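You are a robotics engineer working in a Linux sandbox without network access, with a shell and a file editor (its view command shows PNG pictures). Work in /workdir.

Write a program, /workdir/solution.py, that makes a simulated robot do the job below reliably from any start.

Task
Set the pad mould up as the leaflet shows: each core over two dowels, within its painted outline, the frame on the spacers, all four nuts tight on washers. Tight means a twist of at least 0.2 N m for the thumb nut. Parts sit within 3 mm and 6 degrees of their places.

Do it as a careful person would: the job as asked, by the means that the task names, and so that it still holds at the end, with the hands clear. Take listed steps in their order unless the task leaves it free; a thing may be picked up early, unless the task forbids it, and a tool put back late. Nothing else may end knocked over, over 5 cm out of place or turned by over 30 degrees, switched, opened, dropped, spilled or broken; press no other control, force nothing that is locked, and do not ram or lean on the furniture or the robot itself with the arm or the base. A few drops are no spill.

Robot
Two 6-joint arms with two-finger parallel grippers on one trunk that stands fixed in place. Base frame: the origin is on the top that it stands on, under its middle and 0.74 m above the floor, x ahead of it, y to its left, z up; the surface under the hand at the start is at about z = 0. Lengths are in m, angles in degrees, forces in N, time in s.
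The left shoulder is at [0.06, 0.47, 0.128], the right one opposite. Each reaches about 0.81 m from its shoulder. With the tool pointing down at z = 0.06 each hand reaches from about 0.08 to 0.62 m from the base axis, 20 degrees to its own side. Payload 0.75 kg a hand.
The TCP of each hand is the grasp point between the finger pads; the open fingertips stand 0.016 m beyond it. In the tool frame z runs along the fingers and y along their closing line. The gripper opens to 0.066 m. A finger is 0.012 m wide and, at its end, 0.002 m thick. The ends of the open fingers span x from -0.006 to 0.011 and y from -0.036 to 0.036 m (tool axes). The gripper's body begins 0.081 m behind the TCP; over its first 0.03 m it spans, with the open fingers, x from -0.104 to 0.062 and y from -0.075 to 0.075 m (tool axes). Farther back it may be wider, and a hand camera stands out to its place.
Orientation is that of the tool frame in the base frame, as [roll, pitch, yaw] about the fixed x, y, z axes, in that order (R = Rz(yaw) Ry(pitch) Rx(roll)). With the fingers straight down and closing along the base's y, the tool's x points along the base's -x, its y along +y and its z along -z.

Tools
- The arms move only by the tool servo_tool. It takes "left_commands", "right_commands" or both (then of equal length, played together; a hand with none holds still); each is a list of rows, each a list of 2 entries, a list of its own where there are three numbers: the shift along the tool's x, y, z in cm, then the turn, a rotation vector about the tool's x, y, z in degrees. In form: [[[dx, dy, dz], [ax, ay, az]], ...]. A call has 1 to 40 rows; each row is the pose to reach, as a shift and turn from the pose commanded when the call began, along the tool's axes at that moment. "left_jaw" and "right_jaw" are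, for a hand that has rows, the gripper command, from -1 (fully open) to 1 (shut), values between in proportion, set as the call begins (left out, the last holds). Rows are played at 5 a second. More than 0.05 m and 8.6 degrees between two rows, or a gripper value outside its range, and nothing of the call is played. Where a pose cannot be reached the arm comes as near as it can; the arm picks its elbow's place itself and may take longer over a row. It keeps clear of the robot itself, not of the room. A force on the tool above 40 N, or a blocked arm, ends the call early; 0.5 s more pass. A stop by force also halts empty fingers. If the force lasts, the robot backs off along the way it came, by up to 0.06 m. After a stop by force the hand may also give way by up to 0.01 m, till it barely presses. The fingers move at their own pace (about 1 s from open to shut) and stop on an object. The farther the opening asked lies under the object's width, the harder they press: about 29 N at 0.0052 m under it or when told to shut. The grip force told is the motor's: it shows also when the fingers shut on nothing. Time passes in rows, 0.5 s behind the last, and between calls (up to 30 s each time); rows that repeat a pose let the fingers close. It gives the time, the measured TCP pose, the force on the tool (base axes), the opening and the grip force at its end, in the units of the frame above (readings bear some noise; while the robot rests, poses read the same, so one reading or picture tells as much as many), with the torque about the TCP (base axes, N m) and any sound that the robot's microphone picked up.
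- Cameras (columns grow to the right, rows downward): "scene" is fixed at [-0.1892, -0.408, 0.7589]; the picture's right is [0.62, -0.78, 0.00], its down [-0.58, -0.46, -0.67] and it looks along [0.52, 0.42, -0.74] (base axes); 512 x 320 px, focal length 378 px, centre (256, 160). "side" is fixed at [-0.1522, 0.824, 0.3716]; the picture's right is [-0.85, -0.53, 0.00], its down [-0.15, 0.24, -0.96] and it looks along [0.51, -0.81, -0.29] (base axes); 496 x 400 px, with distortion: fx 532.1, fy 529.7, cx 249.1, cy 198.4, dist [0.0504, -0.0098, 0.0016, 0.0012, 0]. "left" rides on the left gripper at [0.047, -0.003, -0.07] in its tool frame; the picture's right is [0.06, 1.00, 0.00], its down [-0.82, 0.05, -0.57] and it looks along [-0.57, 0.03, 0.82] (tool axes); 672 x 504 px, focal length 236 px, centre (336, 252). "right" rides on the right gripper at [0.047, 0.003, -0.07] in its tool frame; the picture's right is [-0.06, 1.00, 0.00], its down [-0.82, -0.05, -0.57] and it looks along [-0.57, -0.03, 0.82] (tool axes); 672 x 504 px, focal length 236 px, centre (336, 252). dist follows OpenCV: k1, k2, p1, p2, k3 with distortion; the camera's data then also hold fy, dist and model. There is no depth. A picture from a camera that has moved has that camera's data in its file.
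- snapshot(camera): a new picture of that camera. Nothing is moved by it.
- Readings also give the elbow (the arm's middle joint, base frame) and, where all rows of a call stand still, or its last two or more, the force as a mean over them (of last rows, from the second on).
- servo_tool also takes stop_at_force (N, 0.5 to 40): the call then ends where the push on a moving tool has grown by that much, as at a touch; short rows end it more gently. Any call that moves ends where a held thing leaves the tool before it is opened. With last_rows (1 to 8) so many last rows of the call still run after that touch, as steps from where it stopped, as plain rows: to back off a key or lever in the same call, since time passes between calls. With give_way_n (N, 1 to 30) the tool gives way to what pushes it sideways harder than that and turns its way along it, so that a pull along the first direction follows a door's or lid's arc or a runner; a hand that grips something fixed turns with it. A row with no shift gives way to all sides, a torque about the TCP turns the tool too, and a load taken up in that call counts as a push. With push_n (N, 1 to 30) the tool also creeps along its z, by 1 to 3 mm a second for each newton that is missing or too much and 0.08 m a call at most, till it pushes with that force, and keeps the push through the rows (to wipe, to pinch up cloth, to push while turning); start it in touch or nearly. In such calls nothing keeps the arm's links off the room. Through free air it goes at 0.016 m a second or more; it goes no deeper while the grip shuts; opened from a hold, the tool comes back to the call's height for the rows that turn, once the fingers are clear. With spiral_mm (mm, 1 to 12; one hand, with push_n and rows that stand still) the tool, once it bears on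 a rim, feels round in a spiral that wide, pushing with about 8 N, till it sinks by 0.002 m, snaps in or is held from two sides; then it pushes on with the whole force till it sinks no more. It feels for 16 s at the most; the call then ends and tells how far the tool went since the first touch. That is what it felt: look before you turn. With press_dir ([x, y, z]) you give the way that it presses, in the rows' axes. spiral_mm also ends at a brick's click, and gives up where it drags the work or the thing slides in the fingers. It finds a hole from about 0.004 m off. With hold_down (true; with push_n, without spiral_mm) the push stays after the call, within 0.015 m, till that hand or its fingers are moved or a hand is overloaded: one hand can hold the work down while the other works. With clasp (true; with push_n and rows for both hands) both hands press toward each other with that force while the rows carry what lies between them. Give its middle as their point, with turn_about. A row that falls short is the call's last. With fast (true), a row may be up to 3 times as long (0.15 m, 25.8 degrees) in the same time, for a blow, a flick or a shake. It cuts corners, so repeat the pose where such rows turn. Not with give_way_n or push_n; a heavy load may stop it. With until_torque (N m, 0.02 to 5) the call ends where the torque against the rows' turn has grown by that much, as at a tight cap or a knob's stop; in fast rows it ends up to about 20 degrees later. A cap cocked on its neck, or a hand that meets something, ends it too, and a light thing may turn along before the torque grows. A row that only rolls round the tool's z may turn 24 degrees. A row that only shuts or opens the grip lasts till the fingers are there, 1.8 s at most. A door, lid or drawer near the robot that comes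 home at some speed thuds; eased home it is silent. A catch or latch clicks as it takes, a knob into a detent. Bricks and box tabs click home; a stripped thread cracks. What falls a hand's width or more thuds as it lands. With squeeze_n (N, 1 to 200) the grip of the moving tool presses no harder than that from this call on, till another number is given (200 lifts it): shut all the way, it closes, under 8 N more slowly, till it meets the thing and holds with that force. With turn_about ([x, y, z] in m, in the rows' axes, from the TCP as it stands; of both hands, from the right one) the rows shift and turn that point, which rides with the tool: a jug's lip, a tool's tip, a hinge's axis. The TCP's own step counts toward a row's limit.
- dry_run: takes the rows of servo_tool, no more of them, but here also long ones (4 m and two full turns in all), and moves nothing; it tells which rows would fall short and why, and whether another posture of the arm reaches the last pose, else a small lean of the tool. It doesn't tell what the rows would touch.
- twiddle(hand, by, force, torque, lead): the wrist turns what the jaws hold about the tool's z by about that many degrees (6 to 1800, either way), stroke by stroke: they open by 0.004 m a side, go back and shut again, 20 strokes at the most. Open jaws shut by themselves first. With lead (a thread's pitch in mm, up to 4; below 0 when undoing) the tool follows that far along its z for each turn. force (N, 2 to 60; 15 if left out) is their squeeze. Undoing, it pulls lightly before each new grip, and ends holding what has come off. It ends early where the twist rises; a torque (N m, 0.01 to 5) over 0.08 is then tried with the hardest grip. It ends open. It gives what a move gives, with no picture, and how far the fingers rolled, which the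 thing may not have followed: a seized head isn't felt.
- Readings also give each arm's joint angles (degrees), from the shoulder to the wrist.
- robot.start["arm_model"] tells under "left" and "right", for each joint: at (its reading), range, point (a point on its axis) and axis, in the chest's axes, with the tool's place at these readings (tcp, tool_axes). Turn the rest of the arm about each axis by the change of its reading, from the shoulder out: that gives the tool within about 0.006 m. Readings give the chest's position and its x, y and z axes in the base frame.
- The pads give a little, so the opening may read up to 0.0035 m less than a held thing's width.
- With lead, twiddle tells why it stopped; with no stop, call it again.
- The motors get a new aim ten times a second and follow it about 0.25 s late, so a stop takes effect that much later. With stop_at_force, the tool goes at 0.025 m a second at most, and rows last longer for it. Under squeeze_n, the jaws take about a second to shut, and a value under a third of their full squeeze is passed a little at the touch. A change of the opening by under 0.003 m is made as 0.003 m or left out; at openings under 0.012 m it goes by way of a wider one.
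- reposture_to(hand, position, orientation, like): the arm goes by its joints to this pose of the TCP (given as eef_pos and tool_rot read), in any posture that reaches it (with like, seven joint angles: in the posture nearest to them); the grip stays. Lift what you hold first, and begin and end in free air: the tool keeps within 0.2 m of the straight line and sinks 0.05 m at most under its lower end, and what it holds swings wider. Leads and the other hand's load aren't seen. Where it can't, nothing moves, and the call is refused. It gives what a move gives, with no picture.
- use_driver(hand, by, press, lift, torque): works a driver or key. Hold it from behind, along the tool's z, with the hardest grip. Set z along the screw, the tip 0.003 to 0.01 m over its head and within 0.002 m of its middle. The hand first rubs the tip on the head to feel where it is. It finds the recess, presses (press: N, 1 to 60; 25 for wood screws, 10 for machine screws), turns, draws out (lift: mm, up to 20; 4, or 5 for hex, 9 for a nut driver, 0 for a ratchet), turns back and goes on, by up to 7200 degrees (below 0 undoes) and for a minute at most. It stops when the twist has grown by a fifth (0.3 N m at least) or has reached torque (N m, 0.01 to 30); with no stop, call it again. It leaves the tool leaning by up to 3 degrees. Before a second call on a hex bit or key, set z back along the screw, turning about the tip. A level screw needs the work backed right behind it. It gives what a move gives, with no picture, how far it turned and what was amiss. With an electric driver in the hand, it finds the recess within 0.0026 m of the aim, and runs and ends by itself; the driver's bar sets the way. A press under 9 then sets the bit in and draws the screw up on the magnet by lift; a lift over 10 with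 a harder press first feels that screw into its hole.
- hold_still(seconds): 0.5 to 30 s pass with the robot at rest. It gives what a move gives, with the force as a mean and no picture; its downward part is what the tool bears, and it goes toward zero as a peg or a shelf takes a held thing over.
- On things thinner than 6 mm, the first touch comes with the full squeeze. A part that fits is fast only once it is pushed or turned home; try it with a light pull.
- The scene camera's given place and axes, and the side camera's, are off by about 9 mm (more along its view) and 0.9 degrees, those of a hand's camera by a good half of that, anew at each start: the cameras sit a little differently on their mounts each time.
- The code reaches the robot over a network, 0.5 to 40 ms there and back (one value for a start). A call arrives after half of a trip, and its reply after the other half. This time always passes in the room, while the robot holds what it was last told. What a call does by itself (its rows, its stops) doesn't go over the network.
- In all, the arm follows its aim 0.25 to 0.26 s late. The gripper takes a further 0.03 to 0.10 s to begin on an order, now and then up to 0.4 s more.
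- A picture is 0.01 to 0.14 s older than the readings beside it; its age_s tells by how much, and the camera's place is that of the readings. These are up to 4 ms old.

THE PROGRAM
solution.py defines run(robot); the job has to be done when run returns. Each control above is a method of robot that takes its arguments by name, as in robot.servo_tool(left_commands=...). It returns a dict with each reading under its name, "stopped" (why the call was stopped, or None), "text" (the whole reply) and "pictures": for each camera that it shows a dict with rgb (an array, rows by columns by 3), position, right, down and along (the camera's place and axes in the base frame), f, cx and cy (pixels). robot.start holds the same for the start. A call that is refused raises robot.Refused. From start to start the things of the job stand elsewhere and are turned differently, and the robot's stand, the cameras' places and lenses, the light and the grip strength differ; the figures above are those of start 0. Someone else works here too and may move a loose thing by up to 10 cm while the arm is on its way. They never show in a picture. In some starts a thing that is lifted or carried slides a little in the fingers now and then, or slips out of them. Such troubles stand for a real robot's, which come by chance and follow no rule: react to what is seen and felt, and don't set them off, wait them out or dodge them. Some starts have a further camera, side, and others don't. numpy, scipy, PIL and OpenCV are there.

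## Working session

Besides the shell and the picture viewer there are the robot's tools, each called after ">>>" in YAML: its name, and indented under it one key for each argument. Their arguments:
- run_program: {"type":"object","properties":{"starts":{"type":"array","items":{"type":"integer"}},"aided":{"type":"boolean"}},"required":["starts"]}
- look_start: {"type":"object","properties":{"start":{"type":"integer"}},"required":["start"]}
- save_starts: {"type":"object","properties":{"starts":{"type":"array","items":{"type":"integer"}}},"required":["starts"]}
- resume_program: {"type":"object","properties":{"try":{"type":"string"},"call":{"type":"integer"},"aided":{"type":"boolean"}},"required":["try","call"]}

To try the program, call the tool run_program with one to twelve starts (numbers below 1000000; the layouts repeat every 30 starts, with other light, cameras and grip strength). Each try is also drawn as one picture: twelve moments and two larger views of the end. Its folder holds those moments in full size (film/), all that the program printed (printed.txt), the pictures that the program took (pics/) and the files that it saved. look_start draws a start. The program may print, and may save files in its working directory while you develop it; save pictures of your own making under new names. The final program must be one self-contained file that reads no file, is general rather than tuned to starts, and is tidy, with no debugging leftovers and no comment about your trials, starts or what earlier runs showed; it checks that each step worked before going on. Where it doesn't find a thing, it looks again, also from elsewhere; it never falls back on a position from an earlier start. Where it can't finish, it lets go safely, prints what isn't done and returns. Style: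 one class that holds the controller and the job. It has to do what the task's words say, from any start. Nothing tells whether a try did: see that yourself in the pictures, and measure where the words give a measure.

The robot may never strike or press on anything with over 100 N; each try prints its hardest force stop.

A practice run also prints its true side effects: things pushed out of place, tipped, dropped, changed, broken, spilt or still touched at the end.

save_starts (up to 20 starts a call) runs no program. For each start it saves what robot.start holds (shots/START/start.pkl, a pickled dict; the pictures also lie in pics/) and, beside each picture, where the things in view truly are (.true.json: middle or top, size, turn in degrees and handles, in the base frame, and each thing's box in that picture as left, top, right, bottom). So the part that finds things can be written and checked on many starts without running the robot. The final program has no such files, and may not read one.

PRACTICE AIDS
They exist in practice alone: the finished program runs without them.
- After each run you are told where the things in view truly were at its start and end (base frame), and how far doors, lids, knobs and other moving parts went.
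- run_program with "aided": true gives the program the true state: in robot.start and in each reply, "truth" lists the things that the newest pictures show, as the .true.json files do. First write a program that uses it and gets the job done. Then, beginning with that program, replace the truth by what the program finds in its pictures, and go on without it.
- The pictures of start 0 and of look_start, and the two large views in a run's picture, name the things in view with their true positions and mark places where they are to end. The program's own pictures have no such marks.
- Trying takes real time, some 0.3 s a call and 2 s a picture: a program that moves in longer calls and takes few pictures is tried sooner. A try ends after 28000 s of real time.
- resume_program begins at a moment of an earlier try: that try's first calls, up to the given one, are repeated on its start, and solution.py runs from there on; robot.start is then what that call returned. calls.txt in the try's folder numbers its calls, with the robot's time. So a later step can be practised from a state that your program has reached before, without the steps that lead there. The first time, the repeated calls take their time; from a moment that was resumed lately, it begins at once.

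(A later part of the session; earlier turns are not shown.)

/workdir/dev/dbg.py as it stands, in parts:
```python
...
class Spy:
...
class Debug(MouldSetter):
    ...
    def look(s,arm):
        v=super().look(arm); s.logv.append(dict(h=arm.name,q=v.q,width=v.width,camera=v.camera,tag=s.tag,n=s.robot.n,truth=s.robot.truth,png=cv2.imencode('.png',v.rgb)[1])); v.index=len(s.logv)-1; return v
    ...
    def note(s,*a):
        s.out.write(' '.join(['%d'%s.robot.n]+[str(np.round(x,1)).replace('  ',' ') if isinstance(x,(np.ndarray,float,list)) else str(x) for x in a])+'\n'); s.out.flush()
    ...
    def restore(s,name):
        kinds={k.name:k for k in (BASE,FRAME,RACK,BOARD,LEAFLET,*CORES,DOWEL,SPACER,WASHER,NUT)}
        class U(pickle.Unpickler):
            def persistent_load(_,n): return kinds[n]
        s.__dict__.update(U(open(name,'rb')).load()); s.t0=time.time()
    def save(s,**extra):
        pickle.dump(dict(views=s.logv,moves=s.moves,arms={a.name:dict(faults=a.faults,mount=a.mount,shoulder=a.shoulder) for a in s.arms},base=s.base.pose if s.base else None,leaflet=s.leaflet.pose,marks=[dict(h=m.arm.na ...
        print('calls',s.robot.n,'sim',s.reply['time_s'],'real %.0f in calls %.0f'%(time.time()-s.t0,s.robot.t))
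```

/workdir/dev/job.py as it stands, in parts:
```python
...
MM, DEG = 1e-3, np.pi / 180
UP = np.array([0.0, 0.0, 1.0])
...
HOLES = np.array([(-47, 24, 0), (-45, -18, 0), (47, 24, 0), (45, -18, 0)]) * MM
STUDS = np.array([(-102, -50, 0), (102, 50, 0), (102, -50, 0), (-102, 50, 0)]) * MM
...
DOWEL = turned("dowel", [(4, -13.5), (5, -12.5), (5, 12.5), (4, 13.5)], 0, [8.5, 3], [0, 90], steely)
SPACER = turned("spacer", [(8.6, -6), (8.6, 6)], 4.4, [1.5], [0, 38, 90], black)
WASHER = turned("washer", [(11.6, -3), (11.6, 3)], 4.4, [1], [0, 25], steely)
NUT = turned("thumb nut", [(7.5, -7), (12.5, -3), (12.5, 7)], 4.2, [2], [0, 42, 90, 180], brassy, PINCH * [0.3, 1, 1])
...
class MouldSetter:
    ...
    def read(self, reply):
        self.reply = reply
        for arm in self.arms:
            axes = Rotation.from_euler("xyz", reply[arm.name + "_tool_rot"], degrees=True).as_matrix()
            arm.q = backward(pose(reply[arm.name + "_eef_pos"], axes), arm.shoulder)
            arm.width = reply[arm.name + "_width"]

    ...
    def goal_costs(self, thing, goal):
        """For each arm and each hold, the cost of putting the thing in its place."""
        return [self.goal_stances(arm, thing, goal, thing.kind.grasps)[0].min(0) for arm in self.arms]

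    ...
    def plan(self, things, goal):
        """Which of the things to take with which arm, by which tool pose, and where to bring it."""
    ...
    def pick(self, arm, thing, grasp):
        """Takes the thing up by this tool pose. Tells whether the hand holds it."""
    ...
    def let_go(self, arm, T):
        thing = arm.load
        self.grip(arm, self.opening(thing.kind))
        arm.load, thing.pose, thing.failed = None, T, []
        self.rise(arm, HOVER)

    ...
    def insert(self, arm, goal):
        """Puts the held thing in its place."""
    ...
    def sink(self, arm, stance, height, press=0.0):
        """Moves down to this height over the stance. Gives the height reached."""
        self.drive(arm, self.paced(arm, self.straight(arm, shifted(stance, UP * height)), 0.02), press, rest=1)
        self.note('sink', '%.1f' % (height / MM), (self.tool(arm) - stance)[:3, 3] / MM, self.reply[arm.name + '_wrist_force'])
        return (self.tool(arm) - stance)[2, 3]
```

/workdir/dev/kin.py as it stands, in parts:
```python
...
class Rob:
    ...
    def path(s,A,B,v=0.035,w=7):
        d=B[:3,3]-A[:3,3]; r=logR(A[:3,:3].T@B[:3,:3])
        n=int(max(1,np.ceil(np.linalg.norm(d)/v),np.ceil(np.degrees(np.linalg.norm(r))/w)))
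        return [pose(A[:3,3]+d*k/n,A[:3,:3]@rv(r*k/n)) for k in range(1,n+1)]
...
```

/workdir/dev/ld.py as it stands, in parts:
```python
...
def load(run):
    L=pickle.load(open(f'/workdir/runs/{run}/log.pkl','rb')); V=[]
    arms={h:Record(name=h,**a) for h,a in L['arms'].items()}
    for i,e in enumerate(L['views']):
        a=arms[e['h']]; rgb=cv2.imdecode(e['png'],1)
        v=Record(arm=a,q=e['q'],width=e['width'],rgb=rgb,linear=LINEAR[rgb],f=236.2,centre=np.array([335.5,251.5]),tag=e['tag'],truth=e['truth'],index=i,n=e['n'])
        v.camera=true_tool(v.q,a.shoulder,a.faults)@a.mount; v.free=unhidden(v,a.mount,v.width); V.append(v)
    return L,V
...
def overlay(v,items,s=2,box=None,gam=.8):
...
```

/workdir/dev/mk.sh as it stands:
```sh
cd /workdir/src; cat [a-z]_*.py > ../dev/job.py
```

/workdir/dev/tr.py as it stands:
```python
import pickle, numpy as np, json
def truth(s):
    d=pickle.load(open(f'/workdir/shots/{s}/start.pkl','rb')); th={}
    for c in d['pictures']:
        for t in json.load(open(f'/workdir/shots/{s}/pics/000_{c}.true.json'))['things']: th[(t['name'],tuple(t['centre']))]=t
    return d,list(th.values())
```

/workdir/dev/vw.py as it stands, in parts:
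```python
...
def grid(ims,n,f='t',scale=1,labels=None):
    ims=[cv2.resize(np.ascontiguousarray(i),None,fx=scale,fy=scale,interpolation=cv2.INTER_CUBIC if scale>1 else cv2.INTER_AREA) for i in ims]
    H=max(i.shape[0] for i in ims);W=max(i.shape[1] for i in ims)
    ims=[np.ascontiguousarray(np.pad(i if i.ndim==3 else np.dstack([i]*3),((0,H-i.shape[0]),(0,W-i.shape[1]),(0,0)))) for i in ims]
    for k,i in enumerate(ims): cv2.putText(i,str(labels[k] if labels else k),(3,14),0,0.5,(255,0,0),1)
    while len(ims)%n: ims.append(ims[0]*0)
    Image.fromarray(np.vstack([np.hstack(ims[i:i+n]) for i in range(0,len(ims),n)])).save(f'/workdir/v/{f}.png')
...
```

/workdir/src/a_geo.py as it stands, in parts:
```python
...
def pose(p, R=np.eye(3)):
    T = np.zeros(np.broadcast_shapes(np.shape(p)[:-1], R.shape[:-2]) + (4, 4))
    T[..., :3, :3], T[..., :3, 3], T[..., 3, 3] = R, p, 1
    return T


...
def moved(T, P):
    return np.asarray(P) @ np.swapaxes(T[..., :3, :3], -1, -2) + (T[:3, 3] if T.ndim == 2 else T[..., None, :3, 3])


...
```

View /workdir/start0/pics/000_scene.png

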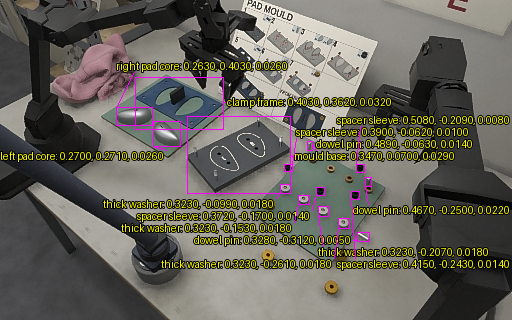

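```bash
cd /workdir/dev; cat > q1.py <<'E'
from tr import *
import sys
for s in map(int,sys.argv[1:]):
    d,T=truth(s); print('==',s)
    for t in sorted(T,key=lambda t:t['name']):
        print(t['name'],np.round(np.array(t['centre'])*1000).astype(int),np.round(np.array(t.get('size',0))*1000).astype(int),{k:v for k,v in t.items() if k not in('name','centre','size','box')})
E
python3 q1.py 1 23 | cut -c1-150
```

```text
== 1
clamp frame [484 443  32] [240 140  47] {'yaw': -15.0, 'tilt': 0, 'foot_top_z': [0.008, 0.055]}
dowel pin [ 206 -110    5] [10 10 27] {'yaw': -69.0, 'tilt': 90, 'foot_top_z': [-0.002, 0.011]}
dowel pin [ 258 -107   22] [10 10 27] {'yaw': 61.0, 'tilt': 0, 'foot_top_z': [0.008, 0.035]}
dowel pin [ 445 -182   22] [10 10 27] {'yaw': -166.0, 'tilt': 0, 'foot_top_z': [0.008, 0.035]}
dowel pin [ 425 -248   22] [10 10 27] {'yaw': 162.0, 'tilt': 0, 'foot_top_z': [0.008, 0.035]}
left pad core [269 327  26] [ 51 100  36] {'yaw': -180.0, 'tilt': 0, 'foot_top_z': [0.008, 0.044]}
mould base [343 107  29] [240 140  57] {'yaw': -97.0, 'tilt': 0, 'foot_top_z': [0.0, 0.057]}
right pad core [229 494  26] [ 51 100  36] {'yaw': -100.0, 'tilt': 0, 'foot_top_z': [0.008, 0.044]}
spacer sleeve [361 -53   8] [17 17 12] {'yaw': -179.0, 'tilt': 90, 'foot_top_z': [-0.003, 0.019]}
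spacer sleeve [ 483 -200   14] [17 17 12] {'yaw': -65.0, 'tilt': 0, 'foot_top_z': [0.008, 0.02]}
spacer sleeve [ 481 -138   14] [17 17 12] {'yaw': -100.0, 'tilt': 0, 'foot_top_z': [0.008, 0.02]}
spacer sleeve [ 440 -221   14] [17 17 12] {'yaw': -7.0, 'tilt': 0, 'foot_top_z': [0.008, 0.02]}
thick washer [323 -99  18] [23 23  6] {'yaw': 90.0, 'tilt': 0, 'foot_top_z': [0.015, 0.021]}
thick washer [ 323 -153   18] [23 23  6] {'yaw': 90.0, 'tilt': 0, 'foot_top_z': [0.015, 0.021]}
thick washer [ 323 -207   18] [23 23  6] {'yaw': 90.0, 'tilt': 0, 'foot_top_z': [0.015, 0.021]}
thick washer [ 323 -261   18] [23 23  6] {'yaw': 90.0, 'tilt': 0, 'foot_top_z': [0.015, 0.021]}
== 23
clamp frame [357 395  32] [240 140  47] {'yaw': -90.0, 'tilt': 0, 'foot_top_z': [0.008, 0.055]}
dowel pin [ 354 -275   22] [10 10 27] {'yaw': 167.0, 'tilt': 0, 'foot_top_z': [0.008, 0.035]}
dowel pin [ 426 -209   22] [10 10 27] {'yaw': 164.0, 'tilt': 0, 'foot_top_z': [0.008, 0.035]}
dowel pin [409 -49   5] [10 10 27] {'yaw': 2.0, 'tilt': 90, 'foot_top_z': [-0.002, 0.011]}
dowel pin [ 424 -134   22] [10 10 27] {'yaw': -114.0, 'tilt': 0, 'foot_top_z': [0.008, 0.035]}
left pad core [238 312  26] [ 51 100  36] {'yaw': -171.0, 'tilt': 0, 'foot_top_z': [0.008, 0.044]}
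mould base [230  93  29] [240 140  57] {'yaw': 52.0, 'tilt': 0, 'foot_top_z': [0.0, 0.057]}
right pad core [221 485  26] [ 51 100  36] {'yaw': -133.0, 'tilt': 0, 'foot_top_z': [0.008, 0.044]}
spacer sleeve [311 -72  14] [17 17 12] {'yaw': 113.0, 'tilt': 0, 'foot_top_z': [0.008, 0.02]}
spacer sleeve [ 431 -262   14] [17 17 12] {'yaw': -86.0, 'tilt': 0, 'foot_top_z': [0.008, 0.02]}
spacer sleeve [ 214 -129   14] [17 17 12] {'yaw': -149.0, 'tilt': 0, 'foot_top_z': [0.008, 0.02]}
spacer sleeve [ 439 -101   14] [17 17 12] {'yaw': 174.0, 'tilt': 0, 'foot_top_z': [0.008, 0.02]}
thick washer [273 -99  18] [23 23  6] {'yaw': 90.0, 'tilt': 0, 'foot_top_z': [0.015, 0.021]}
thick washer [ 273 -153   18] [23 23  6] {'yaw': 90.0, 'tilt': 0, 'foot_top_z': [0.015, 0.021]}
thick washer [ 273 -207   18] [23 23  6] {'yaw': 90.0, 'tilt': 0, 'foot_top_z': [0.015, 0.021]}
thick washer [ 273 -261   18] [23 23  6] {'yaw': 90.0, 'tilt': 0, 'foot_top_z': [0.015, 0.021]}
```

```bash
cd /workdir/dev; sh mk.sh; cat > q2.py <<'E'
from ld import *
import sys,time
def restored(f):
    J=Debug.__new__(Debug); J.restore(f); J.out=sys.stdout; J.robot=Record(n=0); return J
if __name__=='__main__':
  for s in (1,5,23):
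    J=restored(f'/workdir/runs/013_start{s}/s0.pkl')
    for kind,places,z,depth in ((DOWEL,HOLES,0,.014),(SPACER,STUDS,.006,.035),(WASHER,STUDS,.021,.017),(NUT,STUDS,.031,.011)):
      for p in places:
        t=time.time()
        goal=Record(pose=J.base.pose@pose(p+UP*z),depth=depth)
        try:
            arm,th,g,rest=J.plan([x for x in J.things if x.kind is kind],goal)
            print(s,kind.name,arm.name,np.round(th.pose[:3,3]*1000),'tilt %.0f'%(np.arccos(-g[2,2])/DEG),None if rest is None else np.round(rest[:3,3]*1000),[round(float(c.min()),1) for c in J.goal_costs(th,goal)],'%.1fs'%(time.time()-t))
            J.things=[x for x in J.things if x is not th]
        except Trouble as e: print(s,e)
E
python3 q2.py
```

```text
1 dowel left [ 262. -109.   21.] tilt 10 None [0.4, 3.6] 1.9s
1 dowel left [389.   2.  36.] tilt 0 None [0.7, 2.7] 1.5s
1 dowel right [ 447. -185.   22.] tilt 10 None [0.2, 1.0] 1.2s
1 dowel right [ 427. -250.   22.] tilt 5 None [0.2, 0.9] 0.9s
1 spacer right [ 485. -141.   14.] tilt 0 [340.  20.  28.] [1.2, 5.0] 2.2s
1 spacer right [ 486. -204.   14.] tilt 0 None [0.6, 1.0] 0.6s
1 spacer right [ 443. -225.   14.] tilt 0 None [0.7, 1.3] 0.5s
1 spacer right [365. -56.   9.] tilt 40 None [0.8, 8.0] 0.7s
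1 washer left [ 327. -101.   18.] tilt 15 None [0.9, 5.6] 0.8s
1 washer right [ 326. -209.   18.] tilt 0 None [0.4, 0.7] 0.7s
1 washer right [ 326. -155.   18.] tilt 0 None [0.4, 1.0] 0.6s
1 washer right [ 326. -264.   18.] tilt 0 [340.  30.  25.] [0.5, 8.1] 1.7s
1 thumb nut left [ 257. -172.   15.] tilt 25 None [0.8, 5.6] 0.4s
1 thumb nut right [ 182. -204.    7.] tilt 0 None [0.3, 0.6] 0.2s
1 thumb nut right [ 498. -301.    9.] tilt 8 None [0.4, 0.9] 0.2s
1 thumb nut right [  72. -235.    7.] tilt 15 [250. -30.   7.] [0.5, 8.1] 0.8s
5 dowel right [ 424. -364.   22.] tilt 0 None [0.2, 0.4] 2.0s
5 dowel right [ 462. -291.   22.] tilt 0 None [0.3, 0.2] 1.5s
5 dowel right [ 497. -172.   14.] tilt 10 None [0.9, 1.1] 1.0s
5 dowel right [ 464. -334.   22.] tilt 10 None [0.8, 1.0] 0.7s
5 spacer right [ 384. -200.   16.] tilt 5 None [0.7, 0.7] 0.8s
5 spacer right [ 386. -288.   16.] tilt 16 None [2.9, 2.8] 0.5s
5 spacer right [ 472. -206.   17.] tilt 19 None [1.8, 3.0] 0.4s
5 spacer right [ 483. -245.   16.] tilt 4 None [0.7, 0.8] 0.4s
5 washer right [ 320. -362.   18.] tilt 5 None [0.4, 0.5] 0.8s
5 washer right [ 321. -200.   18.] tilt 20 None [2.7, 2.5] 0.6s
5 washer right [ 320. -254.   18.] tilt 20 None [1.5, 2.7] 0.4s
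5 washer right [ 320. -308.   18.] tilt 0 None [0.6, 0.5] 0.4s
5 thumb nut right [ 273. -406.    7.] tilt 5 None [0.4, 0.4] 0.3s
5 thumb nut right [  88. -307.    7.] tilt 20 None [2.5, 2.4] 0.1s
5 thumb nut right [ 211. -175.   13.] tilt 13 None [1.4, 2.6] 0.1s
5 thumb nut right [ 151. -381.    7.] tilt 25 None [0.6, 0.5] 0.2s
23 dowel right [ 353. -272.   21.] tilt 10 None [0.7, 1.9] 1.6s
23 dowel right [ 422. -130.   22.] tilt 5 None [0.3, 1.2] 1.4s
23 dowel right [ 425. -205.   22.] tilt 20 None [0.6, 1.8] 0.9s
23 dowel left [404. -46.   5.] tilt 45 None [0.3, 1.1] 1.4s
23 spacer left [309. -69.  16.] tilt 7 None [1.2, 1.5] 0.9s
23 spacer left [ 212. -126.   14.] tilt 15 None [1.0, 4.6] 0.6s
23 spacer right [ 430. -258.   16.] tilt 21 None [0.8, 2.3] 0.5s
23 spacer right [438. -97.  14.] tilt 25 None [2.5, 3.6] 0.2s
23 washer left [271. -96.  19.] tilt 10 None [1.0, 1.2] 0.9s
23 washer left [ 271. -150.   18.] tilt 20 None [0.7, 4.4] 0.6s
23 washer right [ 272. -204.   20.] tilt 26 None [0.5, 2.8] 0.5s
23 washer right [ 272. -258.   18.] tilt 25 None [2.2, 3.3] 0.2s
23 thumb nut right [ 208. -257.   15.] tilt 5 None [0.9, 1.2] 0.4s
23 thumb nut right [ 378. -205.   15.] tilt 0 [330. -30.   7.] [0.7, 4.3] 1.5s
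23 thumb nut right [  97. -274.    7.] tilt 10 [330. -30.   7.] [0.4, 2.7] 1.1s
23 thumb nut right [  94. -183.    7.] tilt 25 None [2.1, 3.2] 0.1s
```

```bash
cd /workdir; cat >> dev/dbg.py <<'E'
def resumed(robot,path):
    J=Debug.__new__(Debug); J.out=open('notes.txt','w'); J.logv=[]; J.moves=[]; J.restore(path); J.robot=Spy(robot); J.tag=''
    J.read(J.robot.hold_still(seconds=0.5)); return J
E
cat > solution.py <<'E'
import sys; sys.path.insert(0,'/workdir/dev')
from dbg import *
def run(robot):
    J=resumed(robot,'/workdir/runs/013_start1/s0.pkl')
    J.things=[t for t in J.things if getattr(t,'score',1)>.3]
    try:
        for p in HOLES[[2,3,0]]:
            goal=Record(pose=J.base.pose@pose(p+UP*0.0),depth=.0135)
            arm,th,g,rest=J.plan([x for x in J.things if x.kind is DOWEL and not x.placed],goal)
            J.note('PICK',arm.name,th.pose[:3,3]*1000,rest is None)
            if not J.pick(arm,th,g): J.note('failed'); break
            stance,spare=J.insert(arm,goal)
            for h in (12,9,6,3,0,-3): 
                z=J.sink(arm,stance,h*MM)
                if z>h*MM+2.5*MM: break
            J.look(arm)
            J.let_go(arm,goal.pose); th.placed=True
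            J.look(arm)
    finally: J.save()
E
```

```text
(no output)
```

>>> resume_program:
  try: "013_start1"
  call: 104
  aided: true

```text
start 1: the program crashed; ended at 263 s after 70 calls; force stops 0; side effects: mould dowel3 is still touched; picture: runs/014_start1/film.png
truly, at the start (base frame, m): mould base middle [0.343, 0.107, 0.029], turned -97.0 degrees; left pad core middle [0.269, 0.327, 0.026], turned -180.0 degrees; right pad core middle [0.229, 0.494, 0.026], turned -100.0 degrees; clamp frame middle [0.484, 0.443, 0.032], turned -15.0 degrees; dowel pin middle [0.206, -0.11, 0.005], turned -69.0 degrees; spacer sleeve middle [0.361, -0.053, 0.008], turned -179.0 degrees; thick washer middle [0.323, -0.099, 0.018], turned 90.0 degrees; dowel pin middle [0.258, -0.107, 0.022], turned 61.0 degrees; spacer sleeve middle [0.483, -0.2, 0.014], turned -65.0 degrees; thick washer middle [0.323, -0.153, 0.018], turned 90.0 degrees; dowel pin middle [0.445, -0.182, 0.022], turned -166.0 degrees; spacer sleeve middle [0.481, -0.138, 0.014], turned -100.0 degrees; thick washer middle [0.323, -0.207, 0.018], turned 90.0 degrees; dowel pin middle [0.425, -0.248, 0.022], turned 162.0 degrees; spacer sleeve middle [0.44, -0.221, 0.014], turned -7.0 degrees; thick washer middle [0.323, -0.261, 0.018], turned 90.0 degrees
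truly, at the end (base frame, m): mould base middle [0.341, 0.108, 0.029], turned -98.0 degrees; left pad core middle [0.269, 0.327, 0.026], turned -180.0 degrees; right pad core middle [0.229, 0.494, 0.026], turned -100.0 degrees; clamp frame middle [0.484, 0.443, 0.032], turned -15.0 degrees; dowel pin middle [0.206, -0.11, 0.005], turned -69.0 degrees; spacer sleeve middle [0.361, -0.053, 0.008], turned -179.0 degrees; thick washer middle [0.323, -0.099, 0.018], turned 90.0 degrees; dowel pin middle [0.358, 0.067, 0.025], turned 0.0 degrees; spacer sleeve middle [0.483, -0.2, 0.014], turned -65.0 degrees; thick washer middle [0.323, -0.153, 0.018], turned 90.0 degrees; dowel pin middle [0.322, 0.075, 0.025], turned -82.0 degrees; spacer sleeve middle [0.481, -0.138, 0.014], turned -100.0 degrees; thick washer middle [0.323, -0.207, 0.018], turned 90.0 degrees; dowel pin middle [0.39, -0.031, 0.014], turned -50.0 degrees; spacer sleeve middle [0.44, -0.221, 0.014], turned -7.0 degrees; thick washer middle [0.323, -0.261, 0.018], turned 90.0 degrees
69 servo_tool STOPPED stopped in row 26 (right hand): the arm was blocked (hand on something outside); the commanded pose is now the measured one
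calls 70 sim 263.3 real 51 in calls 44
Traceback (most recent call last):
  File "solution.py", line 12, in run
    stance,spare=J.insert(arm,goal)
                 ~~~~~~~~^^^^^^^^^^
  File "/workdir/dev/job.py", line 1236, in insert
    self.travel(arm, self.tool(arm, limited(self.joints(arm, shifted(stance, UP * (goal.depth + 0.045))))))
    ~~~~~~~~~~~^^^^^^^^^^^^^^^^^^^^^^^^^^^^^^^^^^^^^^^^^^^^^^^^^^^^^^^^^^^^^^^^^^^^^^^^^^^^^^^^^^^^^^^^^^^^
  File "/workdir/dev/job.py", line 718, in travel
    self.follow(arm, self.paced(arm, max(options, key=lambda option: option[0])[1], speed), rest=1)
    ~~~~~~~~~~~^^^^^^^^^^^^^^^^^^^^^^^^^^^^^^^^^^^^^^^^^^^^^^^^^^^^^^^^^^^^^^^^^^^^^^^^^^^^^^^^^^^^
  File "/workdir/dev/dbg.py", line 23, in follow
    b=arm.q; super().follow(arm,path,rest)
             ~~~~~~~~~~~~~~^^^^^^^^^^^^^^^
  File "/workdir/dev/job.py", line 637, in follow
    raise Trouble(f"the {arm.name} arm stopped: {self.stop}")
job.Trouble: the right arm stopped: stopped in row 26 (right hand): the arm was blocked (hand on something outside); the commanded pose is now the measured one
```

```bash
cd /workdir; cat runs/014_start1/notes.txt
```

```text
1 PICK left [ 261.8 -108.6  21.5] True
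4 relocate dowel 0.41 [-0.7 0.6 0. ]
9 at grasp [ 0.8 -1.  5. ]
10 width 8.3
12 in hand 0.54 [-0.1 -0. -0.1 0. -0.6 -0. ] w 8.3
14 mould 217 0.93 [ 0.3 -0.5 -0.9]
14 in hand 0.41 [ 0.1 -0.  0. -0. -0.1 -0. ] w 8.3
22 over [ 0.6 0.2 -0.1]
24 sink 12.0 [-0.3 -0.8 14.3] [ 3.7 -2.9 3.1]
25 sink 9.0 [ 0.6 -1.2 13.9] [ 1.1 -2.2 4.5]
29 PICK right [ 447.4 -184.9  21.5] True
32 relocate dowel 0.36 [ 0.6 -1.3 -0. ]
37 at grasp [-1.  0.3 -0.9]
38 width 8.6
40 in hand 0.26 [-0.7 -0. -0.2 -0.  0.1 -0. ] w 8.6
42 mould 104 0.89 [-0. -0.  0.1]
42 in hand 0.33 [ 0.4 -0.  0.1 -0. -0.3 -0. ] w 8.6
48 over [-0.4 -0.4 0.1]
50 sink 12.0 [0. 0.4 8.6] [ 8.8 18.5 1.8]
51 sink 9.0 [-0.4 -0.4 8.9] [-2.1 -5.4 -3.5]
52 sink 6.0 [0.1 1. 8.5] [ 7.6 16.3 6.9]
53 sink 3.0 [0.3 1.3 8.5] [ -7.9 -17.3  3.1]
57 PICK right [ 427.3 -250.5  21.5] False
60 relocate dowel 0.51 [-0.6 -1.2 0. ]
65 at grasp [-0.2 0.3 0.2]
66 width 8.6
68 in hand 0.67 [ 0.3 0.  0.  0. -0.2 -0. ] w 8.6
```

View /workdir/runs/014_start1/film.png

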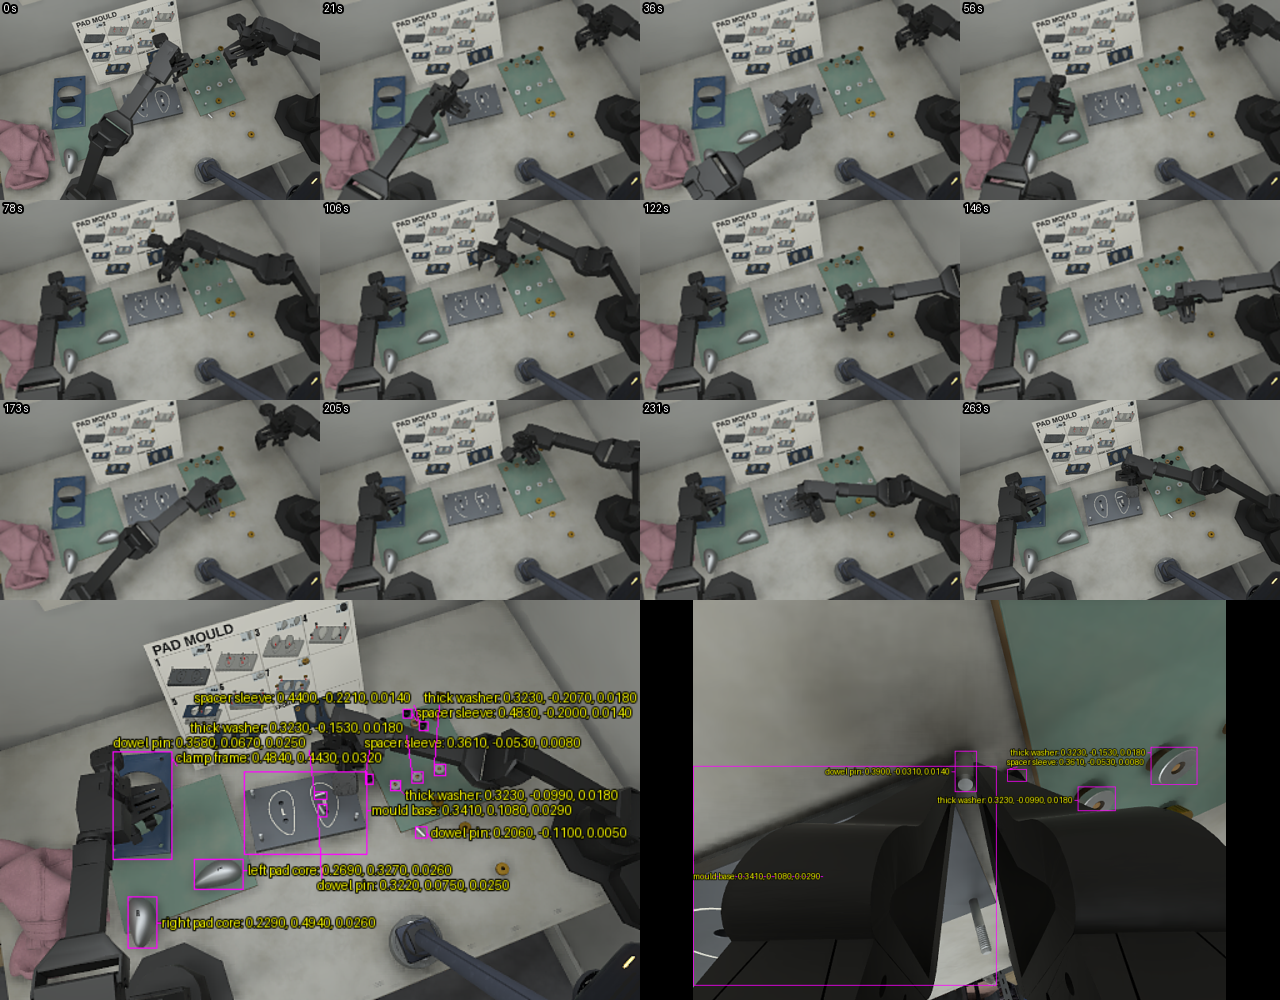

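```bash
cd /workdir/dev; cat > q3.py <<'E'
from ld import *
import sys
run=sys.argv[1]; L,V=load(run)
a,b=map(int,sys.argv[2:4])
for m in L['moves'][a:b]:
    print(m['h'][0],m['n'],'step',(m['want']-m['begin'])/DEG,'err',(m['got']-m['want'])/DEG,'miss',m['miss']/MM)
E
python3 q3.py 014_start1 0 32
cat > q4.py <<'E'
from ld import *
import sys
def show(run,idx=None,n=3,s=3,r=70,f='t'):
    L,V=load(run); ims=[];lab=[]
    for v,e in zip(V,L['views']):
        if idx is not None and v.index not in idx: continue
        if idx is None and 'items' not in e: continue
        tip=moved(v.camera@inv(v.arm.mount),[0.003,0,0.025])
        ims.append(overlay(v,e.get('items',[]),s,(tip,r))); lab.append('%d n%d'%(v.index,v.n))
    grid(ims,n,f,labels=lab)
if __name__=='__main__': show(sys.argv[1],[int(x) for x in sys.argv[2:]] or None)
E
python3 q4.py 014_start1 1 2 3 7 8 9
```

```text
r 10 step [-11.83 -52.28  70.6    1.22 -28.12  18.35] err [-0.15 -0.32 -0.03  0.36  0.23 -0.35] miss [-0.89  0.23  1.94]
l 21 step [-57.89  62.8  -81.19  -3.23   9.8   27.76] err [-0.94  0.65 -1.09  1.44  0.88 -1.2 ] miss [-4.85 -1.24 -1.3 ]
l 5 step [ 0.85 -1.55  6.39 -1.32 -4.48  1.23] err [-0.04  0.97 -0.36  0.29  0.19 -0.25] miss [ 0.31  0.76 -8.39]
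l 1 step [ 0.04 -0.97  1.89 -0.31 -1.72  0.33] err [-0.   -0.28  0.54 -0.23 -0.34  0.19] miss [-0.91  0.08  0.09]
l 1 step [ 0.    0.28 -0.54  0.23  0.34 -0.19] err [-0.02 -0.25  0.28 -0.04 -0.17  0.13] miss [-0.32 -0.02  1.12]
l 5 step [ 0.02  0.43  1.85  0.01 -2.13 -0.01] err [ 0.05 -0.42 -0.07 -0.04 -0.06  0.02] miss [ 0.79 -0.89  5.02]
l 6 step [ 0.    0.48 -8.57  0.07  8.08 -0.44] err [-0.01  0.18 -0.35 -0.16  0.   -0.06] miss [-0.3  -1.06  0.15]
l 9 step [ 17.05 -27.9   46.43   0.49 -18.51  -2.18] err [ 0.17 -0.16  0.87 -0.23 -0.33  0.03] miss [-1.07  2.71 -3.33]
l 5 step [-0.3   1.68  1.72  0.47 -3.72 -0.07] err [ 0.21 -0.43 -0.14 -0.49  0.24  0.09] miss [0.45 0.06 4.53]
l 5 step [-0.21  1.17  1.3   0.44 -2.14  0.  ] err [-0.13  0.12  0.14  0.34 -0.27 -0.05] miss [-0.03 -0.1  -1.69]
l 1 step [ 0.13  0.25  0.36 -0.36 -0.59  0.09] err [-0.13 -0.13 -0.19  0.33  0.2  -0.06] miss [ 0.06 -0.42  2.03]
l 2 step [ 0.13  0.13  0.19 -0.33 -0.2   0.06] err [ 0.04 -0.06  0.29 -0.37 -0.4   0.08] miss [-0.59 -0.39 -0.79]
l 1 step [-0.04  0.06 -0.29  0.37  0.4  -0.08] err [ 0.02  0.23 -0.63 -0.29  0.42 -0.02] miss [ 0.38 -1.67  1.18]
l 2 step [-0.02 -0.23  0.63  0.29 -0.42  0.02] err [ 0.02  0.2   0.13  0.17 -0.2  -0.11] miss [ 0.42  0.56 -2.4 ]
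l 2 step [-0.02 -0.2  -0.13 -0.17  0.2   0.11] err [-0.03  0.02  0.25  0.16 -0.03  0.14] miss [-0.58  1.08 -1.53]
l 1 step [ 0.03 -0.02 -0.25 -0.16  0.03 -0.14] err [ 0.01  0.07 -0.11  0.12  0.08  0.09] miss [ 0.5   0.08 -0.1 ]
l 6 step [-0.   -2.38 -4.04  0.16  6.38 -0.34] err [-0.03 -0.16  0.   -0.47 -0.12  0.04] miss [-1.16 -1.46  1.55]
l 14 step [ 41.68 -33.7   33.72   3.36  11.01 -26.28] err [ 0.83 -0.27  0.13 -0.92 -0.59  0.88] miss [1.55 1.22 0.83]
r 16 step [ 27.96  37.53 -36.07  -4.78   1.68 -70.19] err [ 0.19  0.14 -0.01 -0.49 -0.09  0.46] miss [ 0.3   0.18 -1.01]
r 5 step [-0.53  0.73  2.13  0.79 -3.1  -0.14] err [ 0.21  0.09 -0.43 -0.26  0.13  0.1 ] miss [0.78 1.76 1.41]
r 3 step [-0.21  0.44  1.12  0.23 -1.36 -0.  ] err [ 0.07 -0.01 -0.06  0.    0.08 -0.04] miss [-0.3   0.55  0.44]
r 1 step [-0.07  0.01  0.06 -0.   -0.08  0.04] err [ 0.01 -0.05  0.1  -0.06 -0.14 -0.08] miss [ 0.09 -0.04 -0.06]
r 5 step [-0.01  0.97  0.93  0.01 -1.81  0.24] err [ 0.01  0.04  0.11  0.22 -0.03 -0.24] miss [-0.93  0.26 -0.87]
r 6 step [ 0.   -2.62 -3.52  0.14  6.14 -0.49] err [-0.02  0.28  0.26 -0.04 -0.11  0.13] miss [-0.73 -0.97 -3.62]
r 17 step [ 26.93  32.44 -50.32   0.25  26.71 -64.08] err [-0.62  0.12 -4.1  -1.26  2.49  0.04] miss [10.74 -0.96 19.56]
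r 10 step [  0.57  -6.68   7.59   1.51 -13.98   0.6 ] err [ 0.03  1.32  1.53  0.69 -0.85  0.12] miss [ -3.93  -1.98 -21.79]
r 3 step [-0.03 -1.74  1.58 -0.69 -1.84  0.06] err [ 0.02 -0.36  1.19 -0.07 -0.82  0.02] miss [-0.27 -0.56 -2.51]
r 1 step [-0.02  0.28  0.02  0.07 -0.3   0.06] err [ 0.03 -0.42  1.12  0.01 -1.01 -0.13] miss [-0.17  0.36 -1.53]
r 1 step [-0.03  0.42 -1.12 -0.01  1.01  0.13] err [ 0.05 -0.15 -0.88 -0.05  0.81 -0.06] miss [-0.17  0.43  6.18]
r 4 step [-0.05  0.15  0.88  0.05 -0.81  0.06] err [ 0.03  0.06 -0.56 -0.02  0.42  0.04] miss [-0.08  0.43  2.38]
r 2 step [-0.03 -0.06  0.56  0.02 -0.42 -0.04] err [ 0.03 -0.01 -0.01 -0.04  0.15  0.06] miss [-0.37 -0.37  0.08]
r 6 step [ 0.    1.08 -9.76  0.    8.65 -0.58] err [ 0.    1.01 -1.95 -0.19  1.07  0.17] miss [ 0.92  0.56 -0.13]
```

View /workdir/v/t.png

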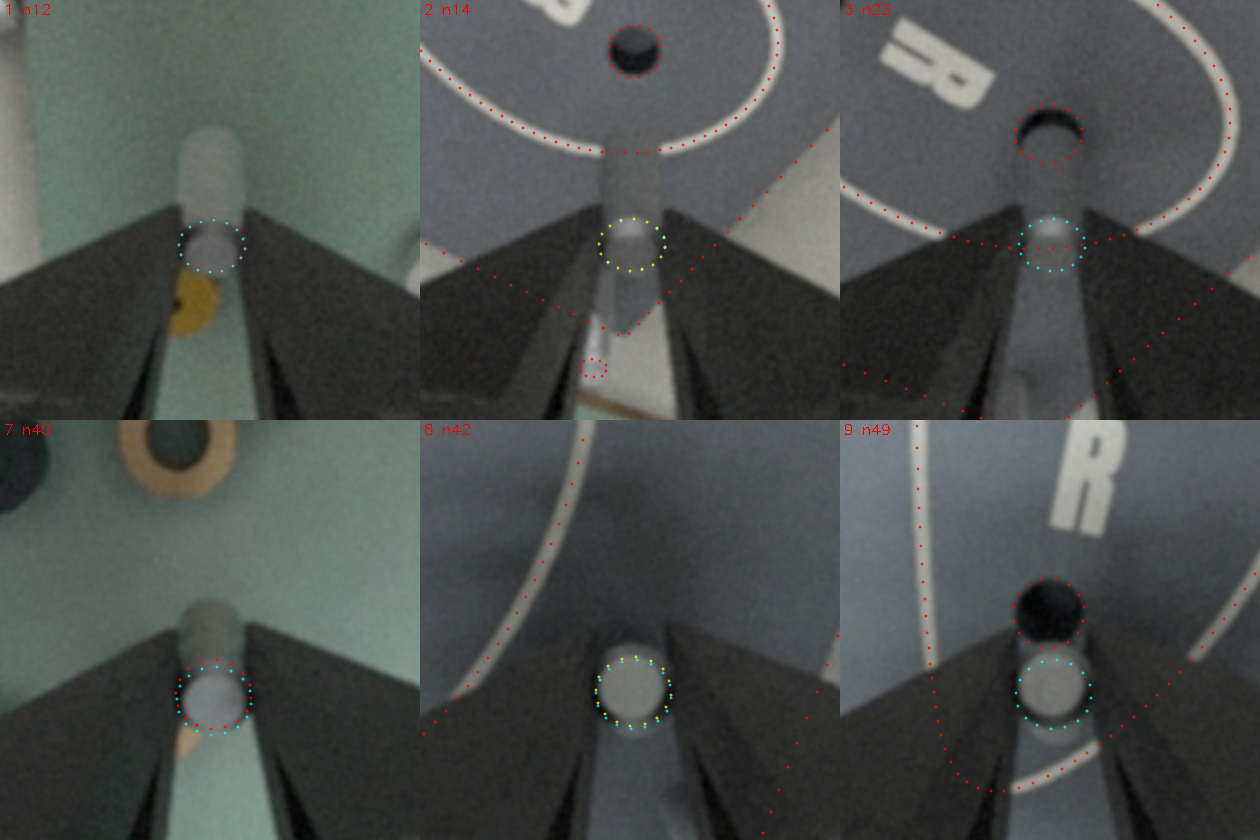

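```bash
cd /workdir/dev; cat > q3.py <<'E'
from ld import *
import sys
run=sys.argv[1]; L,V=load(run)
a,b=map(int,sys.argv[2:4])
np.set_printoptions(precision=2,suppress=True,linewidth=200)
for m in L['moves'][a:b]:
    j=[1,2,4]
    print(m['h'][0],m['n'],'q',m['got'][j]/DEG,'step',(m['want']-m['begin'])[j]/DEG,'err',(m['got']-m['want'])[j]/DEG,'aim-q',(m['aim']-m['got'])[j]/DEG,'sag',m['lag'][j,0]/DEG,'play',m['lag'][j,1]/DEG,'dz %.1f'%(m['miss'][2]/MM))
E
python3 q3.py 014_start1 1 32
```

```text
l 21 q [55.98 28.7  88.46] step [ 62.8  -81.19   9.8 ] err [ 0.65 -1.09  0.88] aim-q [ 0.11  0.09 -0.59] sag [-0.25  0.35 -0.54] play [0.44 0.39 0.03] dz -1.3
l 5 q [55.38 34.85 83.26] step [-1.55  6.39 -4.48] err [ 0.97 -0.36  0.19] aim-q [-1.66  1.1  -0.76] sag [-1.12  0.65 -0.7 ] play [0.51 0.42 0.04] dz -8.4
l 1 q [54.13 37.28 81.21] step [-0.97  1.89 -1.72] err [-0.28  0.54 -0.34] aim-q [-1.34  0.52 -0.4 ] sag [-0.89  0.22 -0.44] play [0.5  0.4  0.03] dz 0.1
l 1 q [54.16 37.02 81.38] step [ 0.28 -0.54  0.34] err [-0.25  0.28 -0.17] aim-q [-0.14 -0.47 -0.23] sag [-0.64  0.06 -0.34] play [0.5  0.49 0.08] dz 1.1
l 5 q [54.17 38.79 79.19] step [ 0.43  1.85 -2.13] err [-0.42 -0.07 -0.06] aim-q [ 0.28  0.62 -0.36] sag [-0.22  0.11 -0.3 ] play [0.5  0.49 0.07] dz 5.0
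l 6 q [54.8  29.95 87.14] step [ 0.48 -8.57  8.08] err [ 0.18 -0.35  0.  ] aim-q [ 0.1  -0.03 -0.23] sag [-0.39  0.41 -0.3 ] play [0.49 0.49 0.07] dz 0.1
l 9 q [26.74 77.25 68.31] step [-27.9   46.43 -18.51] err [-0.16  0.87 -0.33] aim-q [-0.73  0.03 -0.05] sag [-0.25 -0.34 -0.02] play [0.49 0.48 0.07] dz -3.3
l 5 q [27.99 78.84 64.83] step [ 1.68  1.72 -3.72] err [-0.43 -0.14  0.24] aim-q [ 0.66  0.28 -0.33] sag [ 0.11 -0.22 -0.23] play [0.53 0.48 0.07] dz 4.5
l 5 q [29.28 80.28 62.43] step [ 1.17  1.3  -2.14] err [ 0.12  0.14 -0.27] aim-q [ 0.52  0.13 -0.03] sag [ 0.01 -0.33 -0.02] play [0.53 0.48 0.07] dz -1.7
l 1 q [29.4  80.45 62.04] step [ 0.25  0.36 -0.59] err [-0.13 -0.19  0.2 ] aim-q [ 0.67  0.34 -0.3 ] sag [ 0.14 -0.21 -0.15] play [0.53 0.48 0.07] dz 2.0
l 2 q [29.47 80.93 61.44] step [ 0.13  0.19 -0.2 ] err [-0.06  0.29 -0.4 ] aim-q [ 0.73 -0.02  0.18] sag [ 0.2  -0.39  0.09] play [0.53 0.48 0.07] dz -0.8
l 1 q [29.76 80.   62.26] step [ 0.06 -0.29  0.4 ] err [ 0.23 -0.63  0.42] aim-q [ 0.35 -0.24 -0.26] sag [-0.1  -0.03 -0.16] play [0.52 0.38 0.01] dz 1.2
l 2 q [29.73 80.76 61.63] step [-0.23  0.63 -0.42] err [ 0.2   0.13 -0.2 ] aim-q [-0.82  0.22  0.04] sag [-0.3  -0.1  -0.04] play [ 0.52  0.37 -0.01] dz -2.4
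l 2 q [29.55 80.88 61.81] step [-0.2  -0.13  0.2 ] err [ 0.02  0.25 -0.03] aim-q [-0.84 -0.71 -0.03] sag [-0.31 -0.34 -0.03] play [ 0.53  0.37 -0.01] dz -1.5
l 1 q [29.6  80.52 61.91] step [-0.02 -0.25  0.03] err [ 0.07 -0.11  0.08] aim-q [-0.5  -0.6  -0.11] sag [-0.31 -0.28 -0.12] play [ 0.53  0.36 -0.01] dz -0.1
l 6 q [27.04 77.08 67.08] step [-2.38 -4.04  6.38] err [-0.16  0.   -0.12] aim-q [-0.68 -0.64 -0.01] sag [-0.17 -0.28 -0.02] play [ 0.53  0.36 -0.01] dz 1.6
l 14 q [ -6.93 110.93  77.5 ] step [-33.7   33.72  11.01] err [-0.27  0.13 -0.59] aim-q [-0.43 -0.06  0.56] sag [ 0.06 -0.4   0.51] play [ 0.53  0.35 -0.01] dz 0.8
r 16 q [29.6  75.68 76.89] step [ 37.53 -36.07   1.68] err [ 0.14 -0.01 -0.09] aim-q [ 0.16 -0.24 -0.16] sag [-0.36  0.04 -0.25] play [0.53 0.28 0.09] dz -1.0
r 5 q [30.62 77.23 74.08] step [ 0.73  2.13 -3.1 ] err [ 0.09 -0.43  0.13] aim-q [ 0.08  0.75 -0.47] sag [-0.44  0.4  -0.34] play [0.53 0.32 0.1 ] dz 1.4
r 3 q [31.04 78.29 72.79] step [ 0.44  1.12 -1.36] err [-0.01 -0.06  0.08] aim-q [ 0.11  0.78 -0.52] sag [-0.43  0.44 -0.39] play [0.53 0.32 0.11] dz 0.4
r 1 q [31.01 78.45 72.58] step [ 0.01  0.06 -0.08] err [-0.05  0.1  -0.14] aim-q [-0.28  0.59 -0.35] sag [-0.43  0.35 -0.31] play [0.53 0.32 0.1 ] dz -0.1
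r 5 q [32.02 79.49 70.74] step [ 0.97  0.93 -1.81] err [ 0.04  0.11 -0.03] aim-q [ 0.07  0.56 -0.39] sag [-0.46  0.27 -0.29] play [0.53 0.32 0.1 ] dz -0.9
r 6 q [29.73 76.32 76.55] step [-2.62 -3.52  6.14] err [ 0.28  0.26 -0.11] aim-q [-1.26 -0.31 -0.08] sag [-0.69  0.05 -0.21] play [0.55 0.33 0.11] dz -3.6
r 17 q [ 62.28  21.9  105.74] step [ 32.44 -50.32  26.71] err [ 0.12 -4.1   2.49] aim-q [-0.25  4.16 -2.81] sag [-0.79  3.82 -2.35] play [0.55 0.33 0.14] dz 19.6
r 10 q [56.92 31.02 90.92] step [ -6.68   7.59 -13.98] err [ 1.32  1.53 -0.85] aim-q [-2.66  2.62 -1.64] sag [-2.03  2.37 -1.61] play [0.57 0.32 0.14] dz -21.8
r 3 q [54.82 33.79 88.25] step [-1.74  1.58 -1.84] err [-0.36  1.19 -0.82] aim-q [-2.24  1.5  -0.92] sag [-1.72  1.34 -0.87] play [0.57 0.32 0.14] dz -2.5
r 1 q [54.68 34.93 86.94] step [ 0.28  0.02 -0.3 ] err [-0.42  1.12 -1.01] aim-q [-0.73  0.31 -0.  ] sag [-1.3   0.37 -0.15] play [0.57 0.32 0.14] dz -1.5
r 1 q [54.95 32.93 88.76] step [ 0.42 -1.12  1.01] err [-0.15 -0.88  0.81] aim-q [-0.58  0.94 -0.83] sag [-1.18  0.94 -0.69] play [0.59 0.18 0.03] dz 6.2
r 4 q [55.16 33.25 88.37] step [ 0.15  0.88 -0.81] err [ 0.06 -0.56  0.42] aim-q [-0.65  1.68 -1.14] sag [-1.22  1.25 -0.92] play [0.59 0.28 0.09] dz 2.4
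r 2 q [55.1  33.81 88.1 ] step [-0.06  0.56 -0.42] err [-0.01 -0.01  0.15] aim-q [-1.62  1.53 -1.17] sag [-1.22  1.25 -1.  ] play [0.59 0.28 0.1 ] dz 0.1
r 6 q [56.83 25.05 94.8 ] step [ 1.08 -9.76  8.65] err [ 1.01 -1.95  1.07] aim-q [-1.64  2.93 -1.96] sag [-2.2   2.97 -1.96] play [0.59 0.26 0.1 ] dz -0.1
```

```bash
cd /workdir/dev; cat > q5.py <<'E'
from ld import *
import glob
np.set_printoptions(precision=2,suppress=True,linewidth=200)
R=[]
for run in sorted(glob.glob('/workdir/runs/01[2-4]_*')):
    try: L=pickle.load(open(run+'/log.pkl','rb'))
    except Exception as e: continue
    for m in L['moves']:
        R.append((run[-10:].split('t')[-1]+m['h'],m['got'],m['aim']-m['got'],m['got']-m['begin']))
names=np.array([r[0] for r in R]); q,lag,tr=(np.array([r[k] for r in R]) for k in (1,2,3)); lag/=DEG; tr/=DEG
fore=.3*np.sin(q[:,1]+q[:,2]); up=.306*np.sin(q[:,1]+.196); hand=.2*np.sin(q[:,1]+q[:,2]+q[:,4])
for j in range(6):
    ok=(np.abs(tr[:,j])>1)&(q[:,2]>40*DEG); s=np.sign(tr[:,j])
    lever={1:up+.7*fore+.2*hand,2:fore+.3*hand,4:hand}.get(j,0*up)
    X=np.c_[1+0*s,lever,s,s*np.abs(lever)]
    c=np.linalg.lstsq(X[ok],lag[ok,j],rcond=None)[0]; print(j,ok.sum(),c,'res %.2f'%(lag[ok,j]-X[ok]@c).std())
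    if j in(0,1,2):
      for n in np.unique(names):
        k=ok&(names==n)
        if k.sum()>22:
            Y=np.c_[1+0*s,lever,X[:,2:]@c[2:]]; d=np.linalg.lstsq(Y[k],lag[k,j],rcond=None)[0]; print('   ',n,k.sum(),d,'res %.2f'%(lag[k,j]-Y[k]@d).std())
E
python3 q5.py
```

```text
0 427 [-0.12  0.    0.23  0.  ] res 0.26
    17right 23 [-0.02  0.    1.07] res 0.16
    1left 31 [-0.25  0.    0.95] res 0.28
    1right 49 [0.01 0.   1.41] res 0.11
    23left 30 [-0.37  0.    0.66] res 0.29
    23right 46 [-0.08  0.    0.96] res 0.17
    5left 34 [0.13 0.   0.91] res 0.17
    5right 50 [-0.01  0.    0.94] res 0.19
1 446 [ 0.84 -3.66  0.23  1.14] res 0.35
    1left 39 [ 0.7  -2.04  0.86] res 0.19
    1right 54 [ 0.61 -3.21  1.06] res 0.14
    23left 36 [ 0.71 -2.57  0.94] res 0.20
    23right 47 [ 0.23 -2.46  1.01] res 0.29
    5left 35 [ 0.58 -3.68  1.01] res 0.20
    5right 50 [ 0.24 -2.56  1.  ] res 0.28
2 447 [-0.57  1.77  0.36  0.08] res 0.45
    17right 23 [-2.19  8.04  0.52] res 0.40
    1left 40 [ 1.36 -5.94  1.11] res 0.20
    1right 52 [-0.26  1.63  0.99] res 0.26
    23left 35 [  4.42 -16.33   1.06] res 0.30
    23right 49 [ 1.27 -3.98  1.03] res 0.41
    5left 35 [  2.97 -10.36   1.01] res 0.36
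    5right 49 [ 0.98 -2.77  1.29] res 0.39
3 240 [0.36 0.   0.09 0.  ] res 0.58
4 442 [-0.07 -1.55  0.03  0.57] res 0.32
5 413 [-0.19  0.    0.33  0.  ] res 0.39
```

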